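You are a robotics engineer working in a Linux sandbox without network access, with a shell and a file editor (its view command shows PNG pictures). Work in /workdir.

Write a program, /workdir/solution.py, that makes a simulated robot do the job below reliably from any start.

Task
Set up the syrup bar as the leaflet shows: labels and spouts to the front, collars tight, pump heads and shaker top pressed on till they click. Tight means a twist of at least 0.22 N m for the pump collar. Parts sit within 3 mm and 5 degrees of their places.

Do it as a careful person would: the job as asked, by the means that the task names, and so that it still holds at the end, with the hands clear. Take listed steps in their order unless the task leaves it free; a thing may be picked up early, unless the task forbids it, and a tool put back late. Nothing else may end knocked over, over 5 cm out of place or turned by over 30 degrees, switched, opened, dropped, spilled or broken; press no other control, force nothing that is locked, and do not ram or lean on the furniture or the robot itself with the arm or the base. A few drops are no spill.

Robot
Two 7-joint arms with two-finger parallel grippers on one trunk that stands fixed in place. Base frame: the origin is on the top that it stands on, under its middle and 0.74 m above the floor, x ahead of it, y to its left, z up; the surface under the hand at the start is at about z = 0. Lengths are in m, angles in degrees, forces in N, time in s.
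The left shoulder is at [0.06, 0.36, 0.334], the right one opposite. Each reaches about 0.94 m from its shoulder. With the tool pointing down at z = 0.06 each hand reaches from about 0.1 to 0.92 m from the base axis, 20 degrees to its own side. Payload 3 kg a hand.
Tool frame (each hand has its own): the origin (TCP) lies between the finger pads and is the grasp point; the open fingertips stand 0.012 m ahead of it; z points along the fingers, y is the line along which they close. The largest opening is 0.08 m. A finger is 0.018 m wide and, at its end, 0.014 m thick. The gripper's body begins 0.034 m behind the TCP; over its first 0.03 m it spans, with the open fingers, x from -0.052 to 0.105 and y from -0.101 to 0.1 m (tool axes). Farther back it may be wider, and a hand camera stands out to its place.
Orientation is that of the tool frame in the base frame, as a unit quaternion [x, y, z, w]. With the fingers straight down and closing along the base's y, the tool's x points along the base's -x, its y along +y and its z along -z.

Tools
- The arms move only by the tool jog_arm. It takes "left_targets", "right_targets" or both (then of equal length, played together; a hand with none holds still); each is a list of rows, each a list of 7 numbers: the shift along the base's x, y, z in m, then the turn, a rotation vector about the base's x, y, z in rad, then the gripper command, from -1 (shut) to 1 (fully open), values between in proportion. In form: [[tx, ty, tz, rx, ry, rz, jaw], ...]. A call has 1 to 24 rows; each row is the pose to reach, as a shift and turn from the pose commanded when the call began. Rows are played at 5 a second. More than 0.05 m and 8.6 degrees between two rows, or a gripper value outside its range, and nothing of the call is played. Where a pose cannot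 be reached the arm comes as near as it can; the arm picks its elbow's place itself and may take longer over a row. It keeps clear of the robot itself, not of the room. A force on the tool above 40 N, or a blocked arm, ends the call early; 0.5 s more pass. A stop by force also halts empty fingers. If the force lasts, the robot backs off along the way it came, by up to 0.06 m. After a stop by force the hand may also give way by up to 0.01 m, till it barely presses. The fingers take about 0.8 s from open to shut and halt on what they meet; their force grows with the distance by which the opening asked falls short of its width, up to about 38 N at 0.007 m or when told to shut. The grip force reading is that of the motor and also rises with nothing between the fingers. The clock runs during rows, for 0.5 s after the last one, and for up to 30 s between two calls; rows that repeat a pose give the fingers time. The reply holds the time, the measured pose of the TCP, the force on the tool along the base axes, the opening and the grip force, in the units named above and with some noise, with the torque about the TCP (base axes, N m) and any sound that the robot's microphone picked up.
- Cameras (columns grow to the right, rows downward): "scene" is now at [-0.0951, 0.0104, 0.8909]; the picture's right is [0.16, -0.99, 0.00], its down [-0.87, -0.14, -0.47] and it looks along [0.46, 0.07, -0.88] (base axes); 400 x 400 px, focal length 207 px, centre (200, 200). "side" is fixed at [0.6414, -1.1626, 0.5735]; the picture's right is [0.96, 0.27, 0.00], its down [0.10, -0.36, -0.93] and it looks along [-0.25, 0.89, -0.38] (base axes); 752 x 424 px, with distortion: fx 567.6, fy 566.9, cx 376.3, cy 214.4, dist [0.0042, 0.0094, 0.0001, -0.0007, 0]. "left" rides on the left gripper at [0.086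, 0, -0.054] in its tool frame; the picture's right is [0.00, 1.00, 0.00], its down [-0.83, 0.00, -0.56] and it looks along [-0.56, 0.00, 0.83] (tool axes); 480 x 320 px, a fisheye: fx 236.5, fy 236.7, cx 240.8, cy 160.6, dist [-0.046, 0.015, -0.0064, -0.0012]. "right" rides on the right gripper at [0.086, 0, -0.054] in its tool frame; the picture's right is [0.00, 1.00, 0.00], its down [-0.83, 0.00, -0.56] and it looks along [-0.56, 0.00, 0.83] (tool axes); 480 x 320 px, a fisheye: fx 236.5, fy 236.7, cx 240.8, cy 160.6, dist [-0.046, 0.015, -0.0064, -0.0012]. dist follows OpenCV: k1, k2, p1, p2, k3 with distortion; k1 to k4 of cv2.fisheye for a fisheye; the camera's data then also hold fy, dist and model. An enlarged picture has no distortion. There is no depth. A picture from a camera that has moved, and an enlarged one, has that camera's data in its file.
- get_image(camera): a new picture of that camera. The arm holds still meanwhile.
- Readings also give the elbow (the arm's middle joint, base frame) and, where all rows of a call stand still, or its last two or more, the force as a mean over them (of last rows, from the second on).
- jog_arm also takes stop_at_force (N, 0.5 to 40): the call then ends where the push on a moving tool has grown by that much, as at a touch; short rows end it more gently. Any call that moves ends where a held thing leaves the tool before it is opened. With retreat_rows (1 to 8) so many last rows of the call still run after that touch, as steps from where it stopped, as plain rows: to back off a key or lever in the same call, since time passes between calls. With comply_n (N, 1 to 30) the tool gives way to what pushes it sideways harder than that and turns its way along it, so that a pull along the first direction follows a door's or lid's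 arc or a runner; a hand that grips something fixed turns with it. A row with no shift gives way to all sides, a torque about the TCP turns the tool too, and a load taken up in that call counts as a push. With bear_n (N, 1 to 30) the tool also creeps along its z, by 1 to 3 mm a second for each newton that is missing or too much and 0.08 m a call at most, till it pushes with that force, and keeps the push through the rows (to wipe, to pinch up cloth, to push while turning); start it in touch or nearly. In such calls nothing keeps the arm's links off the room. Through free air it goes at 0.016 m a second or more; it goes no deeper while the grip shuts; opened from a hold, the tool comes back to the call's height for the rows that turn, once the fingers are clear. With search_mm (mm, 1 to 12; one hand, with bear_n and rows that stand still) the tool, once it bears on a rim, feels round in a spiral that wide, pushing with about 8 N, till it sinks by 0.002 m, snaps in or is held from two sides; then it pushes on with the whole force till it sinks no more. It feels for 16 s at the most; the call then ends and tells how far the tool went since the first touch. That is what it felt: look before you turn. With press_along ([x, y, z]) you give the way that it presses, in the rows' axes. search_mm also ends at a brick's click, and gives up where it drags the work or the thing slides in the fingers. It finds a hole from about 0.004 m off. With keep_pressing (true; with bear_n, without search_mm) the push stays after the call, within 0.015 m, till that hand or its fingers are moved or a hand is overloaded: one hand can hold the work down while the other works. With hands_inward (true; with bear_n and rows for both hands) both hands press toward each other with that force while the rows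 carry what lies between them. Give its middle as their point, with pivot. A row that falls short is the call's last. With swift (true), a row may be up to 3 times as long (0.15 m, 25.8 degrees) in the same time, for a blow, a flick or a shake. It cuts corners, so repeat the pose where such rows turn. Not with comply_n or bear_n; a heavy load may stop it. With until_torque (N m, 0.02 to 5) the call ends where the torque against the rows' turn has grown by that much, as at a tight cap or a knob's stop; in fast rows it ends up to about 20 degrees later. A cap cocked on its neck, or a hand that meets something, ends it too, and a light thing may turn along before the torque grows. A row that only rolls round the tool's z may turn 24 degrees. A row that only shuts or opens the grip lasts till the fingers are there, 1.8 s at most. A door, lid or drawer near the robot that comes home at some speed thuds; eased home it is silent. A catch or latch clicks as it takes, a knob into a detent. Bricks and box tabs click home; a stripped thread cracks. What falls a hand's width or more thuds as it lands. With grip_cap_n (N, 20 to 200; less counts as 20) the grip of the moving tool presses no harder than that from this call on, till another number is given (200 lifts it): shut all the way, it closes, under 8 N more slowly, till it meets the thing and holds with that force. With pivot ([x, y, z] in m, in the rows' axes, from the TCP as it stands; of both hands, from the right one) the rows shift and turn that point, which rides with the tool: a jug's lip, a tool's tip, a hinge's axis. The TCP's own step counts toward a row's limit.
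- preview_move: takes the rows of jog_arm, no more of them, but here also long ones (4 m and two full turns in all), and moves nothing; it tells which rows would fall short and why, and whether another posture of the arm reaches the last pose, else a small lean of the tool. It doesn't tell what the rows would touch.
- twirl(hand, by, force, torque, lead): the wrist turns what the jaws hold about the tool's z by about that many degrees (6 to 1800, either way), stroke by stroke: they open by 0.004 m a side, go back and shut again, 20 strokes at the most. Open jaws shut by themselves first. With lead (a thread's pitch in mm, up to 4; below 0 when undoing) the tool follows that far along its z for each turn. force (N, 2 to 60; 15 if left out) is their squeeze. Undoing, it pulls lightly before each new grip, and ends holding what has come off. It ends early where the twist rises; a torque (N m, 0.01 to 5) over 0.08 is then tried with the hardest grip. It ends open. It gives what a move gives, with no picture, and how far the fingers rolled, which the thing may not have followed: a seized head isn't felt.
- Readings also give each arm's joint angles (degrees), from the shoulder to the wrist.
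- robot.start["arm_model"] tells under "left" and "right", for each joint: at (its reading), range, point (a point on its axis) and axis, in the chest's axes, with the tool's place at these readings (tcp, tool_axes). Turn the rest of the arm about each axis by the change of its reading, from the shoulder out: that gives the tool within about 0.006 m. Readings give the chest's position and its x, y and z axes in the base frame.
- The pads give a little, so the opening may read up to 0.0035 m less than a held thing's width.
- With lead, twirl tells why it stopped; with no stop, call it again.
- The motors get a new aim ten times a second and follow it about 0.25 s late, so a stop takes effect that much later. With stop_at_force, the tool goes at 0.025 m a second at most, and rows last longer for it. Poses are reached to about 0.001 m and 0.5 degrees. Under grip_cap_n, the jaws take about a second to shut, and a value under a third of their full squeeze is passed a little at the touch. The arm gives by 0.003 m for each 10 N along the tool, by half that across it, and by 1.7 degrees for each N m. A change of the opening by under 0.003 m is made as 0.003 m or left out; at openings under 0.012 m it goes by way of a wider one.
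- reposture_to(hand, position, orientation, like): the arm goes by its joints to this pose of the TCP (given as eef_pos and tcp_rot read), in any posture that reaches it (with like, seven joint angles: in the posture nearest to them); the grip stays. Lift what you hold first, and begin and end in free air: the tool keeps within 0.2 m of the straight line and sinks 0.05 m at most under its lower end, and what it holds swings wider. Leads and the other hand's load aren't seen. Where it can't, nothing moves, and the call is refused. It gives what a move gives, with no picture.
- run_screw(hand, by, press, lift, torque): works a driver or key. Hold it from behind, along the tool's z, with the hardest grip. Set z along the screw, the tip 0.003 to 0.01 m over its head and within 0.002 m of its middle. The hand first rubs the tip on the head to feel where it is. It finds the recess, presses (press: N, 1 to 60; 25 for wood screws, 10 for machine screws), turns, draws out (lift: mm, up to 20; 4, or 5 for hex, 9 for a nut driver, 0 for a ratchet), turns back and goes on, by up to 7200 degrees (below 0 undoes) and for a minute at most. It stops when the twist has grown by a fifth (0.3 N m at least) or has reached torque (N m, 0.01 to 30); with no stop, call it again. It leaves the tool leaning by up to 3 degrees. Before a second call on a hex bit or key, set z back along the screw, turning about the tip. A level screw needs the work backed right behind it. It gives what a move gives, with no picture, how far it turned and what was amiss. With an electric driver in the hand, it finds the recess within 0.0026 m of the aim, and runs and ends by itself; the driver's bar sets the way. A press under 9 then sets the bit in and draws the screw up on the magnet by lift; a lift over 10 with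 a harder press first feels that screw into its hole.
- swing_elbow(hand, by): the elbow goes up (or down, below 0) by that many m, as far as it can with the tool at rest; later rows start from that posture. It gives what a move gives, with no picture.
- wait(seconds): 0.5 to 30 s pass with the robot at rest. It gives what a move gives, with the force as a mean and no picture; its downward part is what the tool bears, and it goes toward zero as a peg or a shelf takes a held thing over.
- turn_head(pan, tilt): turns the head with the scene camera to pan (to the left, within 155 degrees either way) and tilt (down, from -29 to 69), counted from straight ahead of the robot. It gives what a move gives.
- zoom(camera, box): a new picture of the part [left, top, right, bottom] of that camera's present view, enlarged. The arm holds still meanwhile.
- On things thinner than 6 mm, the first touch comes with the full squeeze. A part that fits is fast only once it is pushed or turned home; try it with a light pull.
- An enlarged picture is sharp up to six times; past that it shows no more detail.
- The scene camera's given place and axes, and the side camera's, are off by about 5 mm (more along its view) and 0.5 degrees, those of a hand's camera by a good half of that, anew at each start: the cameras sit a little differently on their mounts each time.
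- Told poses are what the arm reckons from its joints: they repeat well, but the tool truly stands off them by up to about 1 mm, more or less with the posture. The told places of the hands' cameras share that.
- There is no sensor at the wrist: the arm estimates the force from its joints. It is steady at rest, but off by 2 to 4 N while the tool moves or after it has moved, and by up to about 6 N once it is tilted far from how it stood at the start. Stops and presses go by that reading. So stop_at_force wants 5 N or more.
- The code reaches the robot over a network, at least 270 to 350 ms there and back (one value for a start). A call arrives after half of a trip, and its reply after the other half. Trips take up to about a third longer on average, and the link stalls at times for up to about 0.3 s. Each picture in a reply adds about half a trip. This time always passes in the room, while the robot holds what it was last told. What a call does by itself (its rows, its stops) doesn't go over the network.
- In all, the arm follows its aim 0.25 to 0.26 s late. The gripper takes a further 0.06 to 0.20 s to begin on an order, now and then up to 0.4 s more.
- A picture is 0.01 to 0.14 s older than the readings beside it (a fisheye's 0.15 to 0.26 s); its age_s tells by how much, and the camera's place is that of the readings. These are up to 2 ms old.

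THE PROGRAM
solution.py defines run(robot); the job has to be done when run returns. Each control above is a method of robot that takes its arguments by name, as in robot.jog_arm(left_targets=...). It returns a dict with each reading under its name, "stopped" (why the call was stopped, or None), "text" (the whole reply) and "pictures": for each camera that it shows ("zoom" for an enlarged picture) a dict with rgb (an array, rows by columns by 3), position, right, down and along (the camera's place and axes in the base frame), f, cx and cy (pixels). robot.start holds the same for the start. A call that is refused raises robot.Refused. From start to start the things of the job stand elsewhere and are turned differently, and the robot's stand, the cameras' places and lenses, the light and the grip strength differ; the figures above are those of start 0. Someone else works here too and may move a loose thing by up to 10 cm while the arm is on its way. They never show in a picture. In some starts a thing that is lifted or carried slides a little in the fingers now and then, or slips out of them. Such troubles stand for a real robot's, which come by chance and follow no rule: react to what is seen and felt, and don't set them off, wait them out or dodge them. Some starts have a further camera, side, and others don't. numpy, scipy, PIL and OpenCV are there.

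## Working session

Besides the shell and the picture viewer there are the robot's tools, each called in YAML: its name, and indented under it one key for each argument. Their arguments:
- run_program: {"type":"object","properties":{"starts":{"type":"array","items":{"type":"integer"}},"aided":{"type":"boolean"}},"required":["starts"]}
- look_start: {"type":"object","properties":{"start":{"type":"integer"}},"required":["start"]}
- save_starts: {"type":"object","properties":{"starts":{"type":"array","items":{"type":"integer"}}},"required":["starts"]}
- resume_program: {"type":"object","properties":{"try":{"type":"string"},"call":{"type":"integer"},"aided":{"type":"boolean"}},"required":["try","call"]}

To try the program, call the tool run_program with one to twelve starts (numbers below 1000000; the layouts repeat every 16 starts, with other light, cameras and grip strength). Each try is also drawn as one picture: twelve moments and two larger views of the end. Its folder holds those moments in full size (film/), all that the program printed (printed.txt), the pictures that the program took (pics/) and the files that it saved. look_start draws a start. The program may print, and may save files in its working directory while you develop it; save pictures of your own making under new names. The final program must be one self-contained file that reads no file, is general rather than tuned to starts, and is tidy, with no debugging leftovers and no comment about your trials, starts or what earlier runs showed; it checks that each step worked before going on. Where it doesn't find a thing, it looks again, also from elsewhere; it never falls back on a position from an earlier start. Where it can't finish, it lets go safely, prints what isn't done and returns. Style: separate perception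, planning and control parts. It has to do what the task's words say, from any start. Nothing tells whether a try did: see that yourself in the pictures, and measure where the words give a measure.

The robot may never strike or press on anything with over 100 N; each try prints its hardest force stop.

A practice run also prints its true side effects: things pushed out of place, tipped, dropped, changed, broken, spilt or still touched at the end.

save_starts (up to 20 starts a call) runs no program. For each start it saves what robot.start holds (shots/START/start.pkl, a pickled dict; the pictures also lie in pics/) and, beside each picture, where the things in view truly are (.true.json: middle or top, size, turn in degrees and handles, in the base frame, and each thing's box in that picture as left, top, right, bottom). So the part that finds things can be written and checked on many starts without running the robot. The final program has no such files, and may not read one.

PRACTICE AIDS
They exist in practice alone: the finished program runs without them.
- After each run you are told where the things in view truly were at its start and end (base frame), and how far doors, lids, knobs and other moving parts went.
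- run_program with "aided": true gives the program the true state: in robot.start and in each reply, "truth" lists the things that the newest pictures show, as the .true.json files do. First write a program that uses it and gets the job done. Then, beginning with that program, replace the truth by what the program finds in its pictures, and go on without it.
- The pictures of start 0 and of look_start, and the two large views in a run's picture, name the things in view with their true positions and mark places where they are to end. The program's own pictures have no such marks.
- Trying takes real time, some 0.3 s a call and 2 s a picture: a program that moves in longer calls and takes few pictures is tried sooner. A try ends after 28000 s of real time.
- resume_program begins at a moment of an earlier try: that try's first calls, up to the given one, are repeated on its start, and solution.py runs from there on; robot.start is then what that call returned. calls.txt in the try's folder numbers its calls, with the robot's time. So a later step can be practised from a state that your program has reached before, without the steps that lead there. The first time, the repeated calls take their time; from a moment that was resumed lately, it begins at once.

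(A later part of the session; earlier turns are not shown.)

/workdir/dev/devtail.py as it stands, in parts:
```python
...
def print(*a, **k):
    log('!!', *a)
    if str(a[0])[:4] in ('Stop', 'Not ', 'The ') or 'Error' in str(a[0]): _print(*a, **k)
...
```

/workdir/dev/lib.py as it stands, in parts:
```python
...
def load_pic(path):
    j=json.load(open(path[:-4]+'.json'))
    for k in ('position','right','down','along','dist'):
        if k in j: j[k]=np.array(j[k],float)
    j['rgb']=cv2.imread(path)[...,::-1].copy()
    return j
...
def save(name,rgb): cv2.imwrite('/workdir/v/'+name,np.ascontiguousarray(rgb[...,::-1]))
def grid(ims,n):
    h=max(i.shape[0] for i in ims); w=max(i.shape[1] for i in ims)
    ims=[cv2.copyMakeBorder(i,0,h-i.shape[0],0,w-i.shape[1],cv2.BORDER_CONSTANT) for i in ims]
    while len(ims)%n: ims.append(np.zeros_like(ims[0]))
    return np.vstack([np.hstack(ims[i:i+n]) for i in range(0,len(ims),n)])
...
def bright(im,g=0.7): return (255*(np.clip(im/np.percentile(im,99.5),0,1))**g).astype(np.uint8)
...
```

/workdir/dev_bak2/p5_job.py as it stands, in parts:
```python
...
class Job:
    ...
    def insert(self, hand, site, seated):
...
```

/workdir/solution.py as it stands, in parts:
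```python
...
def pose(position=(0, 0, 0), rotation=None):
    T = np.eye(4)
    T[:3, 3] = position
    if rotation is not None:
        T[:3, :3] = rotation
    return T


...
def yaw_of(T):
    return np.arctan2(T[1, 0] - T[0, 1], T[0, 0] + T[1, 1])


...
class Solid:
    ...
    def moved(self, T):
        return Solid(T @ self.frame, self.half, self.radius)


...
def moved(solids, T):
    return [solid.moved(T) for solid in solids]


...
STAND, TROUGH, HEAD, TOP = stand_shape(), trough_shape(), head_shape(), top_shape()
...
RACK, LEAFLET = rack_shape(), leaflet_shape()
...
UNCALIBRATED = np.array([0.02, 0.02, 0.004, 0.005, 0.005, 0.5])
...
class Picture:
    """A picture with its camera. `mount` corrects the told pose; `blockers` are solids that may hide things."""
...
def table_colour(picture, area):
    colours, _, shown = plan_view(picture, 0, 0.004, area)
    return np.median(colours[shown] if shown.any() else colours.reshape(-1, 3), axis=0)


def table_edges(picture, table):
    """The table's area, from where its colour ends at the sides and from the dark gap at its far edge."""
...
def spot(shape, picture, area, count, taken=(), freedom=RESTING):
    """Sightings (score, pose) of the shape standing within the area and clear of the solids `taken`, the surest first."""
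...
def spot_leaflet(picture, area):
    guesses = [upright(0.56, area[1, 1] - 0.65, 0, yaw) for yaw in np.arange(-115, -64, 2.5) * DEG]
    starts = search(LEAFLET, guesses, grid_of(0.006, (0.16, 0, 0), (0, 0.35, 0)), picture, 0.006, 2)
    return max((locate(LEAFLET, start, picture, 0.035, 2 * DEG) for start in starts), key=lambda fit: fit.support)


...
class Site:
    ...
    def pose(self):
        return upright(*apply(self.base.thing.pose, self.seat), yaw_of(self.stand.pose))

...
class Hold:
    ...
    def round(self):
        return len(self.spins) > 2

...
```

View /workdir/runs/047_start407/film.png

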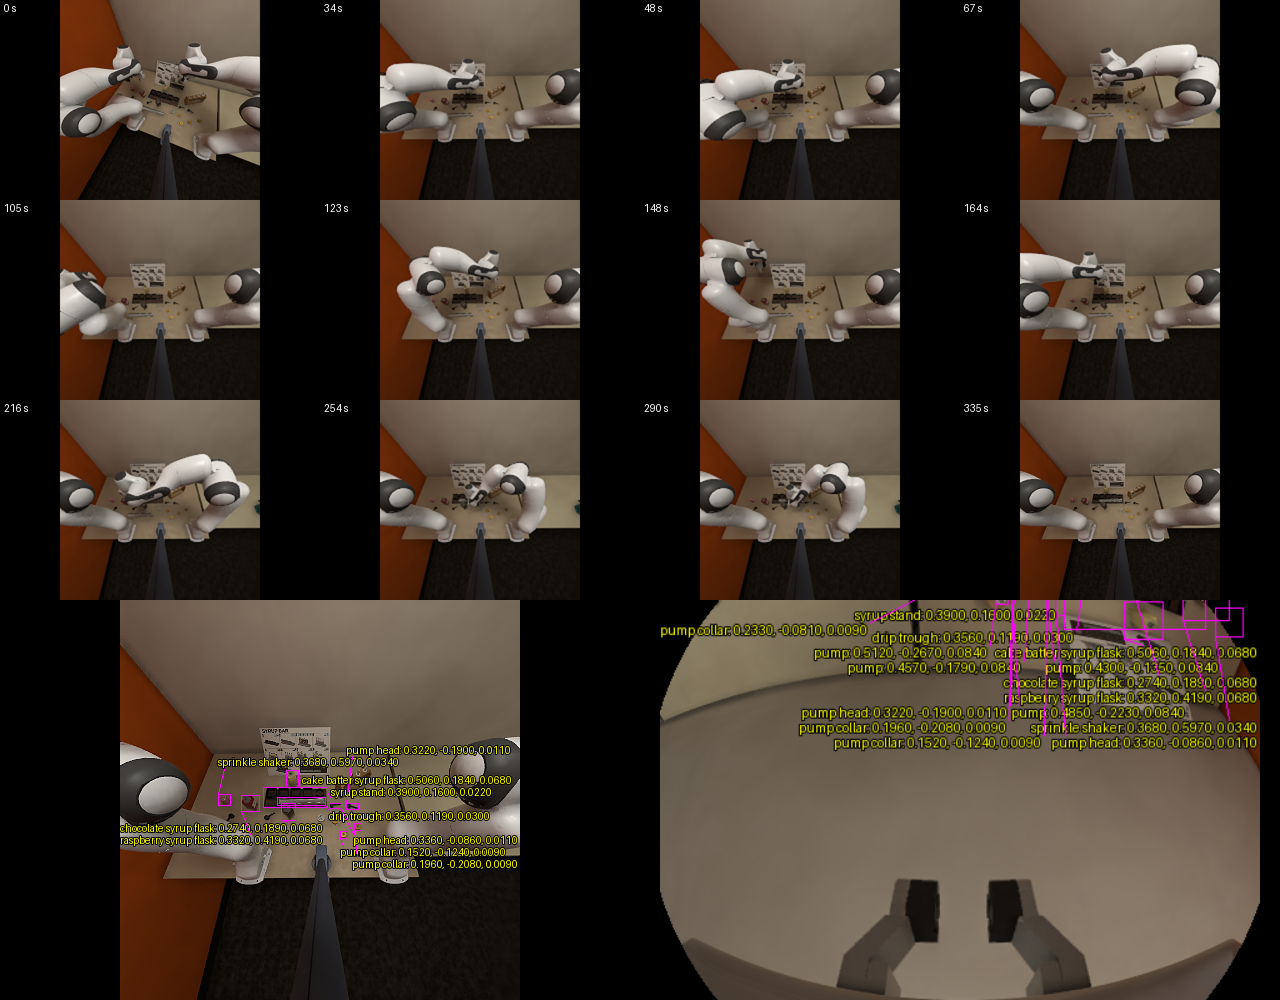

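```bash
cd /workdir; cut -c1-220 runs/047_start407/calls.txt | sed -n 1,150p | awk 'NR>36' | cut -c1-150; ls runs/047_start407/pics | wc -l; ls runs/047_start407/pics | tail -30 | tr '\n' ' '
```

```text
37 98.6 s reposture_to
38 100.3 s reposture_to
39 100.7 s zoom
40 105.2 s reposture_to
41 106.6 s reposture_to
42 107.0 s zoom
43 110.1 s reposture_to
44 111.5 s reposture_to
45 111.9 s zoom
46 115.0 s reposture_to
47 116.4 s reposture_to
48 116.8 s zoom
49 123.0 s reposture_to
50 124.3 s reposture_to
51 124.6 s zoom
52 128.1 s reposture_to
53 130.9 s reposture_to
54 132.6 s reposture_to
55 133.0 s zoom
56 136.9 s reposture_to
57 139.6 s reposture_to
58 143.0 s reposture_to
59 144.8 s reposture_to
60 145.1 s zoom
61 147.8 s reposture_to
62 149.4 s reposture_to
63 154.4 s reposture_to
64 155.7 s reposture_to
65 156.0 s zoom
66 160.3 s reposture_to
67 161.6 s reposture_to
68 162.0 s zoom
69 164.4 s reposture_to
70 168.5 s reposture_to
71 169.9 s reposture_to
72 170.2 s zoom
73 174.6 s reposture_to
74 178.4 s reposture_to
75 180.4 s reposture_to
76 180.8 s zoom
77 184.4 s reposture_to
78 186.5 s reposture_to
79 190.3 s reposture_to
80 191.6 s reposture_to
81 192.0 s zoom
82 215.6 s reposture_to
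83 217.1 s reposture_to
84 217.4 s zoom
85 219.9 s reposture_to
86 221.8 s reposture_to
87 223.3 s reposture_to
88 225.3 s jog_arm
89 225.6 s zoom
90 227.5 s jog_arm
91 230.4 s jog_arm
92 230.8 s zoom
93 231.6 s zoom
94 232.1 s zoom
95 232.7 s zoom
96 233.3 s zoom
97 233.8 s zoom
98 234.4 s zoom
99 235.0 s zoom
100 235.5 s zoom
101 237.2 s jog_arm
102 239.0 s jog_arm
103 240.9 s reposture_to
104 242.3 s reposture_to
105 243.9 s reposture_to
106 245.3 s reposture_to
107 245.7 s zoom
108 248.0 s jog_arm
109 249.9 s jog_arm
110 250.3 s zoom
111 252.8 s jog_arm
112 253.9 s jog_arm
113 255.8 s jog_arm
114 257.5 s jog_arm
115 274.8 s jog_arm
116 275.9 s jog_arm
117 277.2 s jog_arm
118 277.6 s zoom
119 280.1 s jog_arm
120 282.0 s jog_arm
121 282.4 s zoom
122 284.8 s jog_arm
123 285.9 s jog_arm
124 286.9 s jog_arm
125 288.0 s jog_arm
126 289.1 s jog_arm
127 290.2 s jog_arm
128 291.3 s jog_arm
129 293.1 s jog_arm
130 294.8 s jog_arm
131 312.1 s jog_arm
132 313.2 s jog_arm
133 314.5 s jog_arm
134 315.7 s jog_arm
135 316.9 s jog_arm
136 318.0 s jog_arm
137 319.2 s jog_arm
138 320.3 s jog_arm
139 321.5 s jog_arm
140 322.6 s jog_arm
141 323.8 s jog_arm
142 326.3 s jog_arm
143 327.6 s jog_arm
144 329.4 s jog_arm
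145 332.7 s reposture_to
146 334.6 s reposture_to
102
105_zoom.json 105_zoom.png 110_zoom.json 110_zoom.png 114_zoom.json 114_zoom.png 115_zoom.json 115_zoom.png 116_zoom.json 116_zoom.png 117_zoom.json 117_zoom.png 118_zoom.json 118_zoom.png 119_zoom.json 119_zoom.png 120_zoom.json 120_zoom.png 121_zoom.json 121_zoom.png 122_zoom.json 122_zoom.png 130_zoom.json 130_zoom.png 133_zoom.json 133_zoom.png 143_zoom.json 143_zoom.png 146_zoom.json 146_zoom.png 
```

```bash
cd /workdir && cat dev/p2b_find.py; sed -n 1,36p runs/047_start407/calls.txt | tr '\n' ';'; ls runs/047_start407/pics | grep png | tr '\n' ' '; cat runs/047_start407/pics/105_zoom.json
```

```text
# ======================================================================================================
# Perception, part 2: finding the things on the table
# ======================================================================================================

WHOLE_AREA = np.array([[-0.02, 0.78], [-0.85, 0.85]])


@dataclass
class Paint:
    """The tint that a thing shows at the points `core` (its brightness, redness and blueness against the table's),
    and the share of its edges that can be made out from afar."""
    core: np.ndarray
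    tint: tuple
    spread: tuple
    clarity: float = 0.62

    def likeness(self, colours, table):
        tints = np.float32(colours - table) @ np.float32([[1 / 3, 1, 0], [1 / 3, -1, -1], [1 / 3, 0, 1]])
        return np.exp(-0.5 * (tints - np.float32(self.tint)) ** 2 @ np.float32(self.spread) ** -2)


def lattice(xs, ys, zs):
    return np.stack(np.meshgrid(xs, ys, zs), -1).reshape(-1, 3)


def rings(z, *radii):
    return np.vstack([circle(radius, z, 12)[:, :3] for radius in radii])


FLASK_CORE = lattice((-0.02, 0.02), (-0.02, 0.02), (0.04, 0.06, 0.08, 0.09, 0.1))
PAINTS = {
    STAND: Paint(lattice(np.linspace(-0.18, 0.18, 12), (-0.05, 0, 0.05), [0.03]), (-0.8, 0, 0.1), (0.35, 0.17, 0.14), 0.5),
    RACK: Paint(lattice((-0.1, -0.052, 0, 0.052, 0.1), (-0.015, 0, 0.015), [RACK_Z]), (-0.1, 0.12, -0.17), (0.3, 0.08, 0.08), 0.72),
    TROUGH: Paint(lattice(np.linspace(-0.13, 0.13, 9), (-0.01, 0, 0.01), [0.02]), (0.1, -0.07, 0.13), (0.45, 0.12, 0.09), 0.56),
    FLASKS[0]: Paint(FLASK_CORE, (0.05, 0, -0.2), (0.3, 0.07, 0.08)),
    FLASKS[1]: Paint(FLASK_CORE, (-0.86, 0.14, 0.02), (0.35, 0.16, 0.1)),
    FLASKS[2]: Paint(FLASK_CORE, (-0.72, 0.6, 0.15), (0.35, 0.22, 0.12)),
    FLASKS[3]: Paint(FLASK_CORE, (-0.5, -0.45, -0.32), (0.35, 0.2, 0.17)),
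    SHAKER: Paint(rings(0.03, 0.007, 0.014, 0.02), (-0.07, 0.23, 0.14), (0.3, 0.12, 0.08), 0.39),
    HEAD: Paint(rings(0.02, 0.007), (-0.75, -0.1, 0.17), (0.35, 0.12, 0.1), 0.7),
    COLLAR: Paint(rings(0.017, 0.012), (-0.05, 0.1, -0.54), (0.7, 0.15, 0.2), 0.6),
    TOP: Paint(rings(0.0177, 0.01, 0.018), (0.1, -0.08, 0.14), (0.6, 0.15, 0.12), 0.48),
}


def fallen_paint(shape):
    """A fallen part shows its tint about its axis, and fewer of its edges."""
    paint = PAINTS[shape.kind]
    if shape.kind is COLLAR:
        paint = replace(paint, tint=(-0.75, 0.25, -0.65), spread=(0.45, 0.15, 0.2), clarity=0.7)
    heights = paint.core[:, 2] if shape.kind in FLASKS else apply(inverse(shape.rest), shape.lid * UP)[2]
    core = apply(shape.rest, paint.core * [0.5, 0.5, 0] + np.outer(heights, UP)) if shape.righted is shape.kind else paint.core
    return replace(paint, core=core, clarity=0.85 * paint.clarity)


PAINTS.update({shape: fallen_paint(shape) for kind in PAINTS for shape in FALLEN.get(kind, [])})
PAINTS[LYING_PUMP] = Paint(
    apply(LYING_PUMP.rest, np.vstack([lattice([0], [0], np.arange(0.03, 0.15, 0.015)), lattice([0], span(0, 0.005), (0.085, 0.11))])),
    (0.28, -0.06, 0.11), (0.3, 0.08, 0.04), 0.9)


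def plan_view(picture, z, step, area):
    """The colours of an enlarged picture on a level grid at height z, the grid's x and y, and where the picture shows it."""
    x, y = (np.arange(low, high, step) for low, high in area)
    probes = lattice(x[::4] + 1.5 * step, y[::4] + 1.5 * step, [z])
    shown = picture.shows(picture.project(probes)) & ~hidden(probes, picture.eye, picture.blockers)
    shown = shown.reshape(len(y[::4]), -1).repeat(4, 0).repeat(4, 1)[:len(y), :len(x)]
    lens = np.vstack([np.column_stack([np.diag(picture.focal), picture.centre]), UP]) @ inverse(picture.pose)[:3]
    warp = lens @ [[step, 0, x[0]], [0, step, y[0]], [0, 0, z], [0, 0, 1]]
    image = picture.tones(0.4 * step / picture.grain(probes.mean(0))).image
    colours = cv2.warpPerspective(image, warp, (len(x), len(y)), None, cv2.INTER_LINEAR | cv2.WARP_INVERSE_MAP, cv2.BORDER_REPLICATE)
    return colours, (x, y), shown


def table_colour(picture, area):
    colours, _, shown = plan_view(picture, 0, 0.004, area)
    return np.median(colours[shown] if shown.any() else colours.reshape(-1, 3), axis=0)


def table_edges(picture, table):
    """The table's area, from where its colour ends at the sides and from the dark gap at its far edge."""
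    colours, (x, y), shown = plan_view(picture, 0, 0.004, np.array([[0.3, 0.92], [-1.0, 1.0]]))
    plain = Paint(None, (-0.1, 0, 0), (0.45, 0.12, 0.15)).likeness(colours, table) > 0.25
    share = (plain & shown)[:, x < 0.75].sum(1) / shown[:, x < 0.75].sum(1).clip(1)
    left = y[(y > 0.42) & ((ndimage.maximum_filter1d(share, 15, origin=-7) < 0.2) | (y == y[-1]))][0]
    brightness = np.median(colours[(y > left - 1.0) & (y < left)].mean(-1), axis=0)
    far = x[x > 0.7][np.gradient(brightness)[x > 0.7].argmin()]
    return np.array([[WHOLE_AREA[0, 0], far], [WHOLE_AREA[1, 0], left]])


def lid_template(shape, yaw, step, half):
    """Layers that correlate with edge directions along the lid's outline and with the right colour inside it."""
    rows, spin = np.vstack(shape.edges(UP)), np.exp(1j * yaw)
    rows = rows[np.abs(rows[:, 2] - shape.lid) < 0.0025]
    edge, along, core = ((v[:, 0] + 1j * v[:, 1]) * spin for v in (rows, rows[:, 3:], PAINTS[shape].core))
    template = np.zeros((2 * half + 1, 2 * half + 1, 3), np.float32)
    for layer, places, weights in ((0, edge, -(along ** 2).real), (1, edge, -(along ** 2).imag), (2, core, 0.5)):
        cells = tuple(np.round(v / step).astype(int) + half for v in (places.imag, places.real))
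        np.add.at(template[..., layer], cells, weights / len(places))
    return template


def lid_matches(shape, picture, area, table):
    """Upright poses within the area at which the picture looks most like the shape's lid, the best first."""
    step = max(np.clip(shape.radius / 30, 0.0008, 0.003), picture.grain(np.r_[area.mean(1), 0]))
    half = int(shape.radius / step) + 1
    colours, (x, y), shown = plan_view(picture, shape.lid, step, area + [-half * step, half * step])
    if shown.sum() < 100:
        return
    image = cv2.GaussianBlur(colours, (0, 0), 0.6)
    noise = np.median(np.linalg.norm(np.diff(image, axis=1), axis=-1)[shown[:, 1:]]) + 0.004
    likeness = PAINTS[shape].likeness(cv2.GaussianBlur(colours, (0, 0), 0.0015 / step), table) * shown
    layers = cv2.GaussianBlur(np.dstack([Tones(image, noise, 1).edges * shown[..., None], likeness]), (0, 0), 0.6)
    likely = cv2.dilate(cv2.GaussianBlur(likeness, (0, 0), 0.005 / step), np.ones((int(max(0.025, shape.radius) / step),) * 2)) > 0.35
    patches = ndimage.find_objects(ndimage.label(likely[half:-half, half:-half])[0])
    best, best_yaw = np.zeros((2, len(y) - 2 * half, len(x) - 2 * half), np.float32)
    for yaw in np.linspace(0, shape.symmetry, int(shape.symmetry * half / 2.5) + 1, endpoint=False):
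        template = lid_template(shape, yaw, step, half)
        for patch in patches:
            score = cv2.matchTemplate(layers[tuple(slice(s.start, s.stop + 2 * half) for s in patch)], template, cv2.TM_CCORR)
            best_yaw[patch][score > best[patch]], best[patch] = yaw, np.maximum(best[patch], score)
    while best.max() > 0.2:
        row, column = map(int, np.unravel_index(best.argmax(), best.shape))
        yield upright(x[half + column], y[half + row], 0, float(best_yaw[row, column]))
        cv2.circle(best, (column, row), int(min(1.5 * shape.radius, 0.035) / step), 0, -1)


def spot(shape, picture, area, count, taken=(), freedom=RESTING):
    """Sightings (score, pose) of the shape standing within the area and clear of the solids `taken`, the surest first."""
    table, paint, found = table_colour(picture, area), PAINTS[shape], []
    for T in lid_matches(shape, picture, area, table):
        if len(taken) and distances(taken, apply(T, paint.core * [1, 1, 0] + 0.01 * UP)).min() < 0:
            continue
        yaws = (0, np.pi) if shape is STAND else (0,)
        slack = (0.009 + shape.radius / 6, np.pi) if isinstance(shape, Fallen) else (0.009, 0)
        fit = max((locate(shape, T @ upright(0, 0, 0, yaw), picture, *slack, freedom) for yaw in yaws), key=lambda fit: fit.support)
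        colours = sample(picture.tones(1).image, picture.project(apply(fit.pose, paint.core)))
        hue = paint.likeness(np.median(colours, axis=0), table) ** 0.3
        share = len(fit.sure) / len(Outline(shape, fit.pose, picture, whole=True).points)
        found.append((fit.support / paint.clarity * hue * min(1, share / 0.7), fit.pose))
        if sum(score > 0.9 for score, _ in found) >= count or len(found) == count + 8:
            break
    return sorted(found, key=lambda sighting: -sighting[0])


def spot_leaflet(picture, area):
    guesses = [upright(0.56, area[1, 1] - 0.65, 0, yaw) for yaw in np.arange(-115, -64, 2.5) * DEG]
    starts = search(LEAFLET, guesses, grid_of(0.006, (0.16, 0, 0), (0, 0.35, 0)), picture, 0.006, 2)
    return max((locate(LEAFLET, start, picture, 0.035, 2 * DEG) for start in starts), key=lambda fit: fit.support)


def label_signs(T, picture):
    """For each face of a flask that the picture shows well (by quarter turns from its front): how much it looks like
    the label, whose dark band ends in a sharp, level edge above a line of lettering. Blank faces show reflections."""
    x, z = np.arange(-0.015, 0.015, 0.0004), np.arange(0.052, 0.086, 0.0004)
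    signs = {}
    for quarter in range(4):
        face = T @ upright(0, 0, 0, quarter * np.pi / 2)
        points = apply(face, lattice(x, [-0.025], z)).reshape(len(x), len(z), 3)
        uv, probes = picture.project(points), points[::12, ::12].reshape(-1, 3)
        facing = unit(picture.eye - points.mean((0, 1))) @ -face[:3, 1]
        if facing > 0.27 and picture.shows(uv).all() and hidden(probes, picture.eye, picture.blockers).mean() < 0.2:
            brightness = sample(picture.tones(0.7).image, uv).mean(-1)
            steps = np.percentile(brightness[:, :-8] - brightness[:, 8:], 15, axis=0)[np.abs(z[4:-4] - 0.0755) < 0.004]
            lines = np.median(cv2.morphologyEx(brightness, cv2.MORPH_BLACKHAT, np.ones((1, 31))), axis=0)[np.abs(z - 0.069) < 0.003]
            signs[quarter] = np.cbrt(max(steps.max(), 0.0) ** 2 * lines.max())
    return signs
1 1.9 s reposture_to;2 5.2 s reposture_to;3 8.3 s reposture_to;4 9.9 s turn_head;5 10.3 s zoom;6 10.9 s zoom;7 11.5 s zoom;8 12.1 s zoom;9 12.6 s zoom;10 13.2 s zoom;11 13.7 s zoom;12 14.2 s zoom;13 34.2 s reposture_to;14 35.5 s reposture_to;15 35.9 s zoom;16 41.1 s jog_arm;17 44.4 s jog_arm;18 44.8 s zoom;19 48.0 s reposture_to;20 51.7 s reposture_to;21 54.7 s reposture_to;22 56.3 s reposture_to;23 56.6 s zoom;24 60.9 s jog_arm;25 64.3 s jog_arm;26 64.7 s zoom;27 67.5 s reposture_to;28 73.1 s reposture_to;29 73.5 s zoom;30 74.0 s zoom;31 74.6 s zoom;32 75.2 s zoom;33 75.7 s zoom;34 76.2 s zoom;35 76.8 s zoom;36 77.3 s zoom;000_left.png 000_right.png 000_scene.png 000_side.png 006_zoom.png 008_zoom.png 009_zoom.png 010_zoom.png 011_zoom.png 012_zoom.png 013_zoom.png 014_zoom.png 018_zoom.png 022_zoom.png 029_zoom.png 033_zoom.png 038_zoom.png 039_zoom.png 040_zoom.png 041_zoom.png 042_zoom.png 043_zoom.png 044_zoom.png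 045_zoom.png 049_zoom.png 053_zoom.png 057_zoom.png 060_zoom.png 064_zoom.png 069_zoom.png 075_zoom.png 082_zoom.png 085_zoom.png 090_zoom.png 095_zoom.png 101_zoom.png 105_zoom.png 110_zoom.png 114_zoom.png 115_zoom.png 116_zoom.png 117_zoom.png 118_zoom.png 119_zoom.png 120_zoom.png 121_zoom.png 122_zoom.png 130_zoom.png 133_zoom.png 143_zoom.png 146_zoom.png {"position": [0.3043, 0.1853, 0.2187], "right": [-0.3332, -0.9429, 0.0012], "down": [-0.7816, 0.277, 0.5589], "along": [-0.5272, 0.1853, -0.8293], "f": 311.3, "cx": 216.4, "cy": 263.0, "age_s": 0.178}
```

```bash
cd /workdir && cat dev/p2a_fit.py; cat dev/lib.py | head -80
```

```text
# ======================================================================================================
# Perception, part 1: pictures, and poses measured from the edges in them
# ======================================================================================================

CAMERA_ON_TOOL = pose((0.086, 0, -0.054), np.array([[0, -0.8272, -0.5619], [1, 0, 0], [0, -0.5619, 0.8272]]))
RESTING = np.array([0.02, 0.02, 0.0002, 0.001, 0.001, 0.5])
UNCALIBRATED = np.array([0.02, 0.02, 0.004, 0.005, 0.005, 0.5])
HELD_FIRM = np.array([0.001, 0.001, 0.0004, 0.005, 0.002, 0.03])
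SLID = np.array([0.002, 0.001, 0.003, 0.005, 0.003, 0.05])
SWUNG = np.array([0.002, 0.001, 0.003, 0.01, 0.06, 0.1])


def twist(values):
    return pose(values[:3], Rotation.from_rotvec(values[3:]).as_matrix())


def sample(image, uv):
    flat = np.asarray(uv, np.float32).reshape(-1, 2)
    padded = np.resize(flat, (max(1, -(-len(flat) // 1024)), 1024, 2))
    values = cv2.remap(image, padded, None, cv2.INTER_LINEAR, borderMode=cv2.BORDER_REPLICATE)
    return values.reshape((-1,) + image.shape[2:])[:len(flat)].reshape(np.shape(uv)[:-1] + image.shape[2:])


def hidden(points, eye, solids, slack=0.0003):
    """Which points have one of the solids between them and the eye."""
    result = np.zeros(len(points), bool)
    if not len(solids):
        return result
    centres = np.array([solid.frame[:3, 3] for solid in solids]) - eye
    sizes = np.linalg.norm([np.add(solid.half, (solid.radius, 0, 0)) for solid in solids], axis=1)
    grazed = (centres ** 2).sum(1)[:, None] - (centres @ unit(points - eye).T) ** 2 < sizes[:, None] ** 2
    for k in np.flatnonzero(grazed.any(1)):
        solid, back, chosen = solids[k], inverse(solids[k].frame), grazed[k] & ~result
        start = apply(back, points[chosen])
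        ray = apply(back, eye) - start + 1e-9
        half = np.array(solid.half) + [solid.radius, solid.radius, 0] - slack
        a, b = (-half - start) / ray, (half - start) / ray
        enter, leave = np.minimum(a, b).max(1), np.maximum(a, b).min(1)
        if solid.radius:
            square = (ray[:, :2] ** 2).sum(1)
            middle = -(start[:, :2] * ray[:, :2]).sum(1) / square
            reach = middle ** 2 - ((start[:, :2] ** 2).sum(1) - half[0] ** 2) / square
            enter = np.maximum(enter, middle - np.sqrt(np.maximum(reach, 0)))
            leave = np.minimum(leave, middle + np.sqrt(np.maximum(reach, 0)))
        result[chosen] = np.maximum(enter, 0) < np.minimum(leave, 1)
    return result


@dataclass
class Tones:
    """The smoothed logarithm of a picture's colours, with the size of its slope's noise."""
    image: np.ndarray
    noise: float
    blur: float

    @cached_property
    def edges(self):
        """For each pixel, twice the direction across an edge, as a vector that is as long as the edge is clear."""
        xx, yy, xy = np.zeros((3,) + self.image.shape[:2], np.float32)
        for channel in range(3):
            gx, gy = (cv2.Sobel(self.image[..., channel], cv2.CV_32F, *order, scale=1 / 8) for order in ((1, 0), (0, 1)))
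            xx += gx * gx
            yy += gy * gy
            xy += gx * gy
        window = 2 * int(self.blur + 0.5) + 1
        scale = cv2.dilate(xx + yy, np.ones((window, window))) + np.float32(2.5 * self.noise) ** 2
        return np.dstack([(xx - yy) / scale, 2 * xy / scale])


class Picture:
    """A picture with its camera. `mount` corrects the told pose; `blockers` are solids that may hide things."""

    def __init__(self, data, camera, mount=np.eye(4), blockers=()):
        self.rgb, self.camera, self.blockers = data["rgb"], camera, list(blockers)
        axes = Rotation.from_matrix(np.column_stack([data["right"], data["down"], data["along"]])).as_matrix()
        self.told = pose(data["position"], axes)
        self.pose = self.told @ mount
        self.focal = np.array([data["f"], data.get("fy", data["f"])])
        self.centre = np.array([data["cx"], data["cy"]]) - (0.5 if camera == "scene" else 0.0)
        self.fisheye = data["dist"] if data.get("model") == "fisheye" else None
        self.size = np.array(self.rgb.shape[1::-1])
        self.logarithm = np.log(self.rgb + np.float32(0.15 * np.percentile(self.rgb[::4, ::4], 75) + 2))
        self._tones = {}

    @property
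    def eye(self):
        return self.pose[:3, 3]

    def project(self, points):
        local = (points - self.eye) @ self.pose[:3, :3]
        if self.fisheye is None:
            return local[..., :2] / np.maximum(local[..., 2:], 1e-4) * self.focal + self.centre
        radius = np.linalg.norm(local[..., :2], axis=-1, keepdims=True) + 1e-12
        angle = np.minimum(np.arctan2(radius, local[..., 2:]), 1.4)
        bent = angle * np.polyval(np.r_[self.fisheye[::-1], 1], angle ** 2)
        return local[..., :2] / radius * bent * self.focal + self.centre

    def shows(self, uv, border=3):
        u, v = np.moveaxis(uv, -1, 0)
        inside = (u > border) & (v > border) & (u < self.size[0] - 1 - border) & (v < self.size[1] - 1 - border)
        return inside if self.fisheye is None else inside & (np.linalg.norm(uv - self.centre, axis=-1) < 0.48 * self.size[0])

    def grain(self, point):
        """The size of a pixel at this point."""
        return np.linalg.norm(point - self.eye) / self.focal[0]

    def tones(self, blur):
        blur = 2 ** (round(2 * np.log2(max(blur, 0.7))) / 2)
        if blur not in self._tones:
            image = cv2.GaussianBlur(self.logarithm, (0, 0), blur)
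            noise = np.median(np.linalg.norm(np.diff(image[::5], axis=1), axis=-1)) + 0.004 / blur
            self._tones[blur] = Tones(image, noise, blur)
        return self._tones[blur]


class Outline:
    """The edge points of a shape at pose T that a picture shows, or with `whole` all that face its camera."""

    def __init__(self, shape, T, picture, whole=False):
        eye = apply(inverse(T), picture.eye)
        rows = np.vstack(shape.edges(eye))
        keep = ~hidden(rows[:, :3], eye, shape.opaque) & (np.abs((unit(rows[:, :3] - eye) * rows[:, 3:]).sum(1)) < 0.96)
        if not whole:
            points = apply(T, rows[keep, :3])
            keep[keep] = picture.shows(picture.project(points)) & ~hidden(points, picture.eye, picture.blockers)
        self.picture, self.index, self.local = picture, np.flatnonzero(keep), rows[keep]
        self.place(T)

    def place(self, T):
        self.points = apply(T, self.local[:, :3])
        self.uv = self.picture.project(self.points)
        self.along = unit(self.picture.project(self.points + 1e-5 * self.local[:, 3:] @ T[:3, :3].T) - self.uv)
        self.across = self.along[:, ::-1] * [1, -1]

    def match(self, reach):
        """For each point: how far off the likeliest edge within `reach` lies, how sure that is, and
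        the direction in space in which that distance is counted."""
        picture = self.picture
        slopes = np.stack([((picture.project(self.points + 1e-5 * axis) - self.uv) * self.across).sum(1) / 1e-5
                           for axis in np.eye(3)], 1)
        scale = np.linalg.norm(slopes, axis=1)
        pixels = max(reach * np.median(scale), 1.3)
        blur = max(pixels / 5, 0.8)
        tones = picture.tones(blur)
        steps = np.arange(-pixels - 1.5 * blur, pixels + 1.6 * blur, blur / 2)
        steps -= steps.mean()
        strip = (self.uv[:, None, None] + steps[:, None, None] * self.across[:, None, None]
                 + blur * np.array([-3, -1, 1, 3])[:, None] * self.along[:, None, None])
        slope = np.gradient(sample(tones.image, strip), blur / 2, axis=1)
        strength = np.linalg.norm(slope.mean(2), axis=-1)
        ragged = slope.var(2).sum(-1)[:, 1:-1]
        before, here, after = strength[:, :-2], strength[:, 1:-1], strength[:, 2:]
        offsets = steps[1:-1] + blur / 4 * np.clip((after - before) / np.maximum(2 * here - before - after, 1e-9), -1, 1)
        clear = np.where((here > before) & (here >= after), here ** 2 / (here ** 2 + (1.5 * tones.noise) ** 2 + 2 * ragged), 0)
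        merit = clear * (here / strength.max(1, keepdims=True).clip(1e-9)) ** 0.7 * np.exp(-(offsets / pixels) ** 2)
        best = (np.arange(len(merit)), merit.argmax(1))
        sure = clear[best] * np.clip(1 - (offsets[best] / pixels) ** 2, 0, 1) ** 2
        return offsets[best] / scale, sure, slopes / scale[:, None]


@dataclass
class Fit:
    """A pose with its evidence: the shape's edge points that are in view, the directions across which they were
    looked for in the picture, and how surely each was found there."""
    pose: np.ndarray
    local: np.ndarray = field(default_factory=lambda: np.zeros((0, 3)))
    across: np.ndarray = field(default_factory=lambda: np.zeros((0, 3)))
    sure: np.ndarray = field(default_factory=lambda: np.zeros(0))

    @property
    def support(self):
        return self.sure.sum() / (len(self.sure) + 4)

    def support_against(self, rival):
        """The support from those edges alone that the rival has elsewhere."""
        gaps = ((apply(rival.pose, self.local) - apply(self.pose, self.local)) * self.across).sum(1)
        weights = np.clip(np.abs(gaps) / 0.001 - 0.3, 0, 1)
        return weights @ self.sure / (weights.sum() + 10)

    def lead_over(self, rival):
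        return self.support_against(rival) - rival.support_against(self)


def levers(points, directions, frame):
    """How a distance along each direction grows with a twist of the points in `frame`."""
    return np.hstack([directions @ frame[:3, :3], np.cross(points - frame[:3, 3], directions) @ frame[:3, :3]])


def refine(shape, T, picture, freedom=RESTING, reach=0.002, axes=None):
    """Draws the shape's edges onto those in the picture. `freedom` is how far the pose is likely to be
    from T, as shifts and turns in the frame `axes`."""
    axes = T if axes is None else axes
    fit, state = Fit(T), np.zeros(6)
    finest = max(0.0004, 1.3 * picture.grain(T[:3, 3]))
    for window in np.r_[np.geomspace(max(reach, finest), finest, 6), finest, finest]:
        outline = Outline(shape, fit.pose, picture)
        if len(outline.points) < 6:
            break
        offsets, sure, directions = outline.match(window)
        J = levers(outline.points, directions, shifted(axes, axes[:3, :3] @ state[:3]))
        weight = sure * min(1, 100 / len(sure)) / (0.6 * window) ** 2
        stiffness = np.diag(freedom ** -2.0) + J.T @ (J * weight[:, None])
        state = state + np.linalg.solve(stiffness, J.T @ (weight * offsets) - state / freedom ** 2)
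        fit = Fit(axes @ twist(state) @ inverse(axes) @ T, outline.local[:, :3], directions, sure)
    return fit


def search(shape, guesses, shifts, picture, step, keep=3):
    """The poses among all guesses, each moved by all shifts, whose edges lie best on the picture's."""
    edges = picture.tones(0.7 * step / picture.grain(guesses[0][:3, 3])).edges
    scores = np.zeros((len(guesses), len(shifts)))
    for k, T in enumerate(guesses):
        outline = Outline(shape, T, picture)
        every = len(outline.points) // 120 + 1
        points, (nx, ny) = outline.points[::every], outline.across[::every].T
        uv = picture.project(points + shifts[:, None])
        seen = picture.shows(uv)
        agreement = np.einsum("spk,kp->sp", sample(edges, uv), [nx * nx - ny * ny, 2 * nx * ny])
        scores[k] = (agreement * seen).sum(1) / (seen.sum(1) + 10)
    found = []
    for _ in range(keep):
        k, i = np.unravel_index(scores.argmax(), scores.shape)
        found.append(shifted(guesses[k], shifts[i]))
        near = [j for j, T in enumerate(guesses) if np.linalg.norm(rotation_between(T, guesses[k])) < 15 * DEG]
        scores[np.ix_(near, np.linalg.norm(shifts - shifts[i], axis=1) < 2.5 * step)] = -1
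    return found


def grid_of(step, *spans):
    """Shifts within an ellipse whose half axes are the given vectors."""
    counts = [max(1, int(round(np.linalg.norm(v) / step))) for v in spans]
    t = np.stack(np.meshgrid(*[np.linspace(-1, 1, 2 * n + 1) for n in counts]), -1).reshape(-1, len(spans))
    return t[np.linalg.norm(t, axis=1) < 1.1] @ np.array(spans)


def locate(shape, T, picture, radius, swing=0.0, freedom=RESTING):
    """The best fit of an upright shape within `radius` of T (one number, or one each along its x and y), and turned
    by up to `swing` from it."""
    radii = np.broadcast_to(radius, 2)
    step = max(radii.min() / 14, 0.0007, 0.8 * picture.grain(T[:3, 3]))
    swing = min(swing, shape.symmetry / 2)
    count = int(np.ceil(swing * shape.radius / (2 * step)))
    guesses = [T @ upright(0, 0, 0, yaw) for yaw in np.linspace(-swing, swing, 2 * count + 1) * (count > 0)]
    if freedom[2] > 0.002:
        guesses = [shifted(G, depth * picture.pose[:3, 2]) for G in guesses for depth in freedom[2] * np.linspace(-2, 2, 7)]
    starts = search(shape, guesses, grid_of(step, *(T[:3, :2] * radii).T), picture, step)
    return max((refine(shape, start, picture, freedom, 2 * step) for start in starts), key=lambda fit: fit.support)


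def in_line_with(T, before):
    """The pose T, shifted along its x to where it was before. A view along the trough does not tell that shift well."""
    return T @ pose(((inverse(T) @ before)[0, 3], 0, 0))


def locate_trough(T, picture, radius, swing):
    """The long edges outweigh the ends, so these get a search of their own where the view is from the side."""
    fit = locate(TROUGH, T, picture, radius, swing)
    if abs(picture.pose[:3, 0] @ T[:3, 0]) > 0.7:
        return locate(TROUGH, fit.pose, picture, (1.5 * radius, 0.003))
    return replace(fit, pose=in_line_with(fit.pose, T))


def shows_turn(shape, T, picture):
    """Whether the picture can tell how the shape is turned about its axis: a turn of a degree has to move its edges."""
    outline = Outline(shape, T, picture)
    shifts = picture.project(apply(T @ upright(0, 0, 0, DEG), outline.local[:, :3])) - outline.uv
    return np.linalg.norm((shifts * outline.across).sum(1)) * picture.grain(T[:3, 3]) > 0.001


def locate_head(T, picture, radius, swing):
    """The round body outweighs the spout, so that gets a search of its own all round, unless it is out of sight."""
    if not shows_turn(HEAD, T, picture):
        return locate(HEAD, T, picture, radius, 0.0, np.r_[RESTING[:5], 0.001])
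    fit = locate(HEAD, T, picture, radius, swing)
    turned = locate(HEAD, fit.pose, picture, 0.0007, np.pi)
    return turned if turned.lead_over(fit) > 0.2 else fit


def relocate(shape, T, picture, radius, swing):
    """The fit of a thing that was last seen at T. A pose known to a few millimetres gives way only to a clearly better one."""
    if shape in (TROUGH, HEAD):
        return (locate_trough if shape is TROUGH else locate_head)(T, picture, radius, swing)
    fit, kept = locate(shape, T, picture, radius, swing), refine(shape, T, picture)
    return fit if radius > 0.005 or max(fit.lead_over(kept), fit.support - kept.support) > 0.16 else kept


def locate_in_hand(shape, T, tool, picture, jolted):
    """The fit of a shape that was held at T. Where that fits clearly better, it is taken to have slid down between
    the pads and rolled there or, if it was `jolted`, to have swung. A head rolls easily in any case."""
    rolls = {HEAD: 18, **{flask: 9 for flask in FLASKS}}.get(shape, 0) if shows_turn(shape, T, picture) else 0
    rolled = [T @ upright(0, 0, 0, yaw * DEG) for yaw in range(-rolls, rolls + 1, 2)]
    sideways, slide, tries = (0.0035, 0.013, 3) if shape is PUMP else (0.0014, 0.007, 1)
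    nudges = grid_of(0.0007, 0.0014 * tool[:3, 0], sideways * tool[:3, 1])
    starts = [T] + search(shape, rolled if jolted or shape is HEAD else [T], nudges, picture, 0.0007, tries)
    fits = [refine(shape, start, picture, HELD_FIRM, 0.0012, tool) for start in starts]
    firm = max(fits, key=lambda fit: fit.support - 30 * apart(fit.pose, T))
    swing = 14 if shape is TROUGH else 9
    count = int(swing * (np.linalg.norm(T[:3, 3] - tool[:3, 3]) / 0.135 + shape.radius / 0.18)) + 1
    pitches = np.linspace(-swing, swing, 2 * count + 1) * DEG if jolted else [0.0]
    guesses = [tool @ pose(rotation=turn("y", pitch)) @ inverse(tool) @ G
               for pitch in pitches for G in [firm.pose] + rolled[::2] * (rolls > 0)]
    down = unit(np.cross(np.cross(UP, tool[:3, 1]), tool[:3, 1]))
    shifts = grid_of(0.0008, 0.003 * np.cross(down, tool[:3, 1]), (slide + 0.006) * down) + slide * down
    starts = [firm.pose] + search(shape, guesses, shifts, picture, 0.0008, 5)
    fits = [refine(shape, start, picture, SWUNG if jolted else SLID, 0.0015, tool) for start in starts]
    slid = max(fits, key=lambda fit: fit.support)
    fit = slid if slid.lead_over(firm) > 0.2 and slid.support > firm.support + 0.04 else firm
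    return replace(fit, pose=in_line_with(fit.pose, T)) if shape is TROUGH else fit


def calibrate(shape, pictures, seen_at, known=None):
    """Fits a resting shape's pose, unless it is `known`, together with the error of the camera's mount, starting
    from where each picture by itself shows it. Returns the pose and the mount."""
    spread = np.r_[RESTING if known is None else [0.0003] * 6, [0.003] * 3, [0.006] * 3]
    state = np.zeros(12)
    T = upright(*seen_at[0][:2, 3], 0, yaw_of(seen_at[0])) if known is None else known
    in_camera = [inverse(picture.pose) @ seen for picture, seen in zip(pictures, seen_at)]
    for round_, window in enumerate((0.001, 0.001, 0.001, 0.001, 0.001, 0.0008, 0.0008)):
        normal, pull = np.diag(spread ** -2.0), -state / spread ** 2
        for picture, seen in zip(pictures, in_camera):
            picture.pose = picture.told @ twist(state[6:])
            joint = T @ twist(state[:6])
            outline = Outline(shape, picture.pose @ seen if round_ < 4 else joint, picture)
            offsets, sure, directions = outline.match(window)
            offsets = offsets + ((outline.points - apply(joint, outline.local[:, :3])) * directions).sum(1)
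            J = np.hstack([levers(outline.points, directions, joint), -levers(outline.points, directions, picture.pose)])
            weight = sure * min(1, 30 / len(sure)) / 0.0007 ** 2 / (1 + (round_ > 1) * (offsets / 0.001) ** 2)
            normal, pull = normal + J.T @ (J * weight[:, None]), pull + J.T @ (weight * offsets)
        state = state + np.linalg.solve(normal, pull)
    return T @ twist(state[:6]), twist(state[6:])
import numpy as np, cv2, json, pickle, glob
def load_pic(path):
    j=json.load(open(path[:-4]+'.json'))
    for k in ('position','right','down','along','dist'):
        if k in j: j[k]=np.array(j[k],float)
    j['rgb']=cv2.imread(path)[...,::-1].copy()
    return j
def proj(p,X):
    X=np.asarray(X,float); d=X-p['position']
    x=d@p['right']; y=d@p['down']; z=d@p['along']
    f=p['f']; fy=p.get('fy',f)
    if p.get('model')=='fisheye':
        r=np.hypot(x,y)+1e-12; th=np.arctan2(r,z); k=p['dist']; t2=th*th
        td=th*(1+t2*(k[0]+t2*(k[1]+t2*(k[2]+t2*k[3]))))
        return np.stack([p['cx']+f*td*x/r,p['cy']+fy*td*y/r],-1)
    return np.stack([p['cx']+f*x/z,p['cy']+fy*y/z],-1)
def ortho(p,z=0,xr=(-0.2,0.9),yr=(-0.8,0.95),res=0.003):
    xs=np.arange(xr[1],xr[0],-res); ys=np.arange(yr[1],yr[0],-res)
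    X,Y=np.meshgrid(xs,ys,indexing='ij')
    uv=proj(p,np.stack([X,Y,np.full_like(X,z)],-1)).astype(np.float32)
    return cv2.remap(p['rgb'],uv[...,0]-.5,uv[...,1]-.5,cv2.INTER_LINEAR)
def truth(s):
    return json.load(open(f'/workdir/shots/{s%16}/pics/000_scene.true.json'))['things']
def save(name,rgb): cv2.imwrite('/workdir/v/'+name,np.ascontiguousarray(rgb[...,::-1]))
def grid(ims,n):
    h=max(i.shape[0] for i in ims); w=max(i.shape[1] for i in ims)
    ims=[cv2.copyMakeBorder(i,0,h-i.shape[0],0,w-i.shape[1],cv2.BORDER_CONSTANT) for i in ims]
    while len(ims)%n: ims.append(np.zeros_like(ims[0]))
    return np.vstack([np.hstack(ims[i:i+n]) for i in range(0,len(ims),n)])
def run_pics(run):
    meta=pickle.load(open(f'/workdir/runs/{run}/pics.pkl','rb'))
    files=[f for f in sorted(glob.glob(f'/workdir/runs/{run}/pics/*.png'),key=lambda f:int(f.split('/')[-1].split('_')[0])) if not f.split('/')[-1].startswith('000_')]
    out=[]; files=[f for f in files if 'zoom' in f][-len(meta):]
    for m,f in zip(meta,files):
        p=load_pic(f); assert np.allclose(p['position'],m['position'],atol=1e-3),f; p.update({k:v for k,v in m.items() if k not in p}); p['file']=f; out.append(p)
    return out
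def bright(im,g=0.7): return (255*(np.clip(im/np.percentile(im,99.5),0,1))**g).astype(np.uint8)
def label(im,t): im=np.ascontiguousarray(im); cv2.putText(im,str(t),(4,16),0,0.55,(0,255,255),1); return im
def stitched(run):
    P=run_pics(run); t=P[2:10]; d=dict(t[0]); d['rgb']=np.vstack([np.hstack([p['rgb'] for p in t[4*j:4*j+4]]) for j in (0,1)]); return d,P
```

```bash
cd /workdir && export OMP_NUM_THREADS=1 OPENBLAS_NUM_THREADS=1 && cat > dev/t40.py <<'EOF'
import sys; sys.path.insert(0,'/workdir/dev')
from lib import *
exec(open('/workdir/solution.py').read())
d='/workdir/runs/047_start407/pics/'
fs=sorted(glob.glob(d+'*_zoom.png'))
t=[load_pic(f) for f in fs[:8]]; D=dict(t[0]); D['rgb']=np.vstack([np.hstack([p['rgb'] for p in t[4*j:4*j+4]]) for j in (0,1)])
P=Picture(D,'scene')
area=table_edges(P,table_colour(P,np.array([[0.1,0.5],[-0.45,0.4]]))); print(area)
L=spot_leaflet(P,area); print(L.pose[:2,3],np.degrees(yaw_of(L.pose)))
for s,T in spot(STAND,P,area,1,moved(LEAFLET.bulk,L.pose),UNCALIBRATED): print(round(s,2),T[:3,3].round(4),np.degrees(yaw_of(T)).round(1))
im=bright(D['rgb'])[100:600,400:1200]
save('a.png',np.vstack([cv2.resize(im,(1920,1200))[200:1000],grid([bright(load_pic(f)['rgb']) for f in fs[8:12]],4)]))
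EOF
python3 dev/t40.py
```

```text
[[-0.02   0.784]
 [-0.85   0.952]]
[0.57958277 0.14676132] -88.86183054978942
0.85 [0.3859 0.1541 0.006 ] -90.3
0.84 [0.3893 0.0782 0.0051] -89.7
0.7 [0.3863 0.2297 0.0039] -88.2
0.6 [0.4445 0.1534 0.0059] 88.5
0.53 [0.4005 0.2304 0.005 ] 91.1
0.52 [ 0.4341  0.1564 -0.0066] 95.9
0.51 [0.3939 0.0024 0.0015] -88.8
0.51 [0.3799 0.2008 0.0066] -88.6
0.5 [ 0.3339  0.1525 -0.0027] -89.4
```

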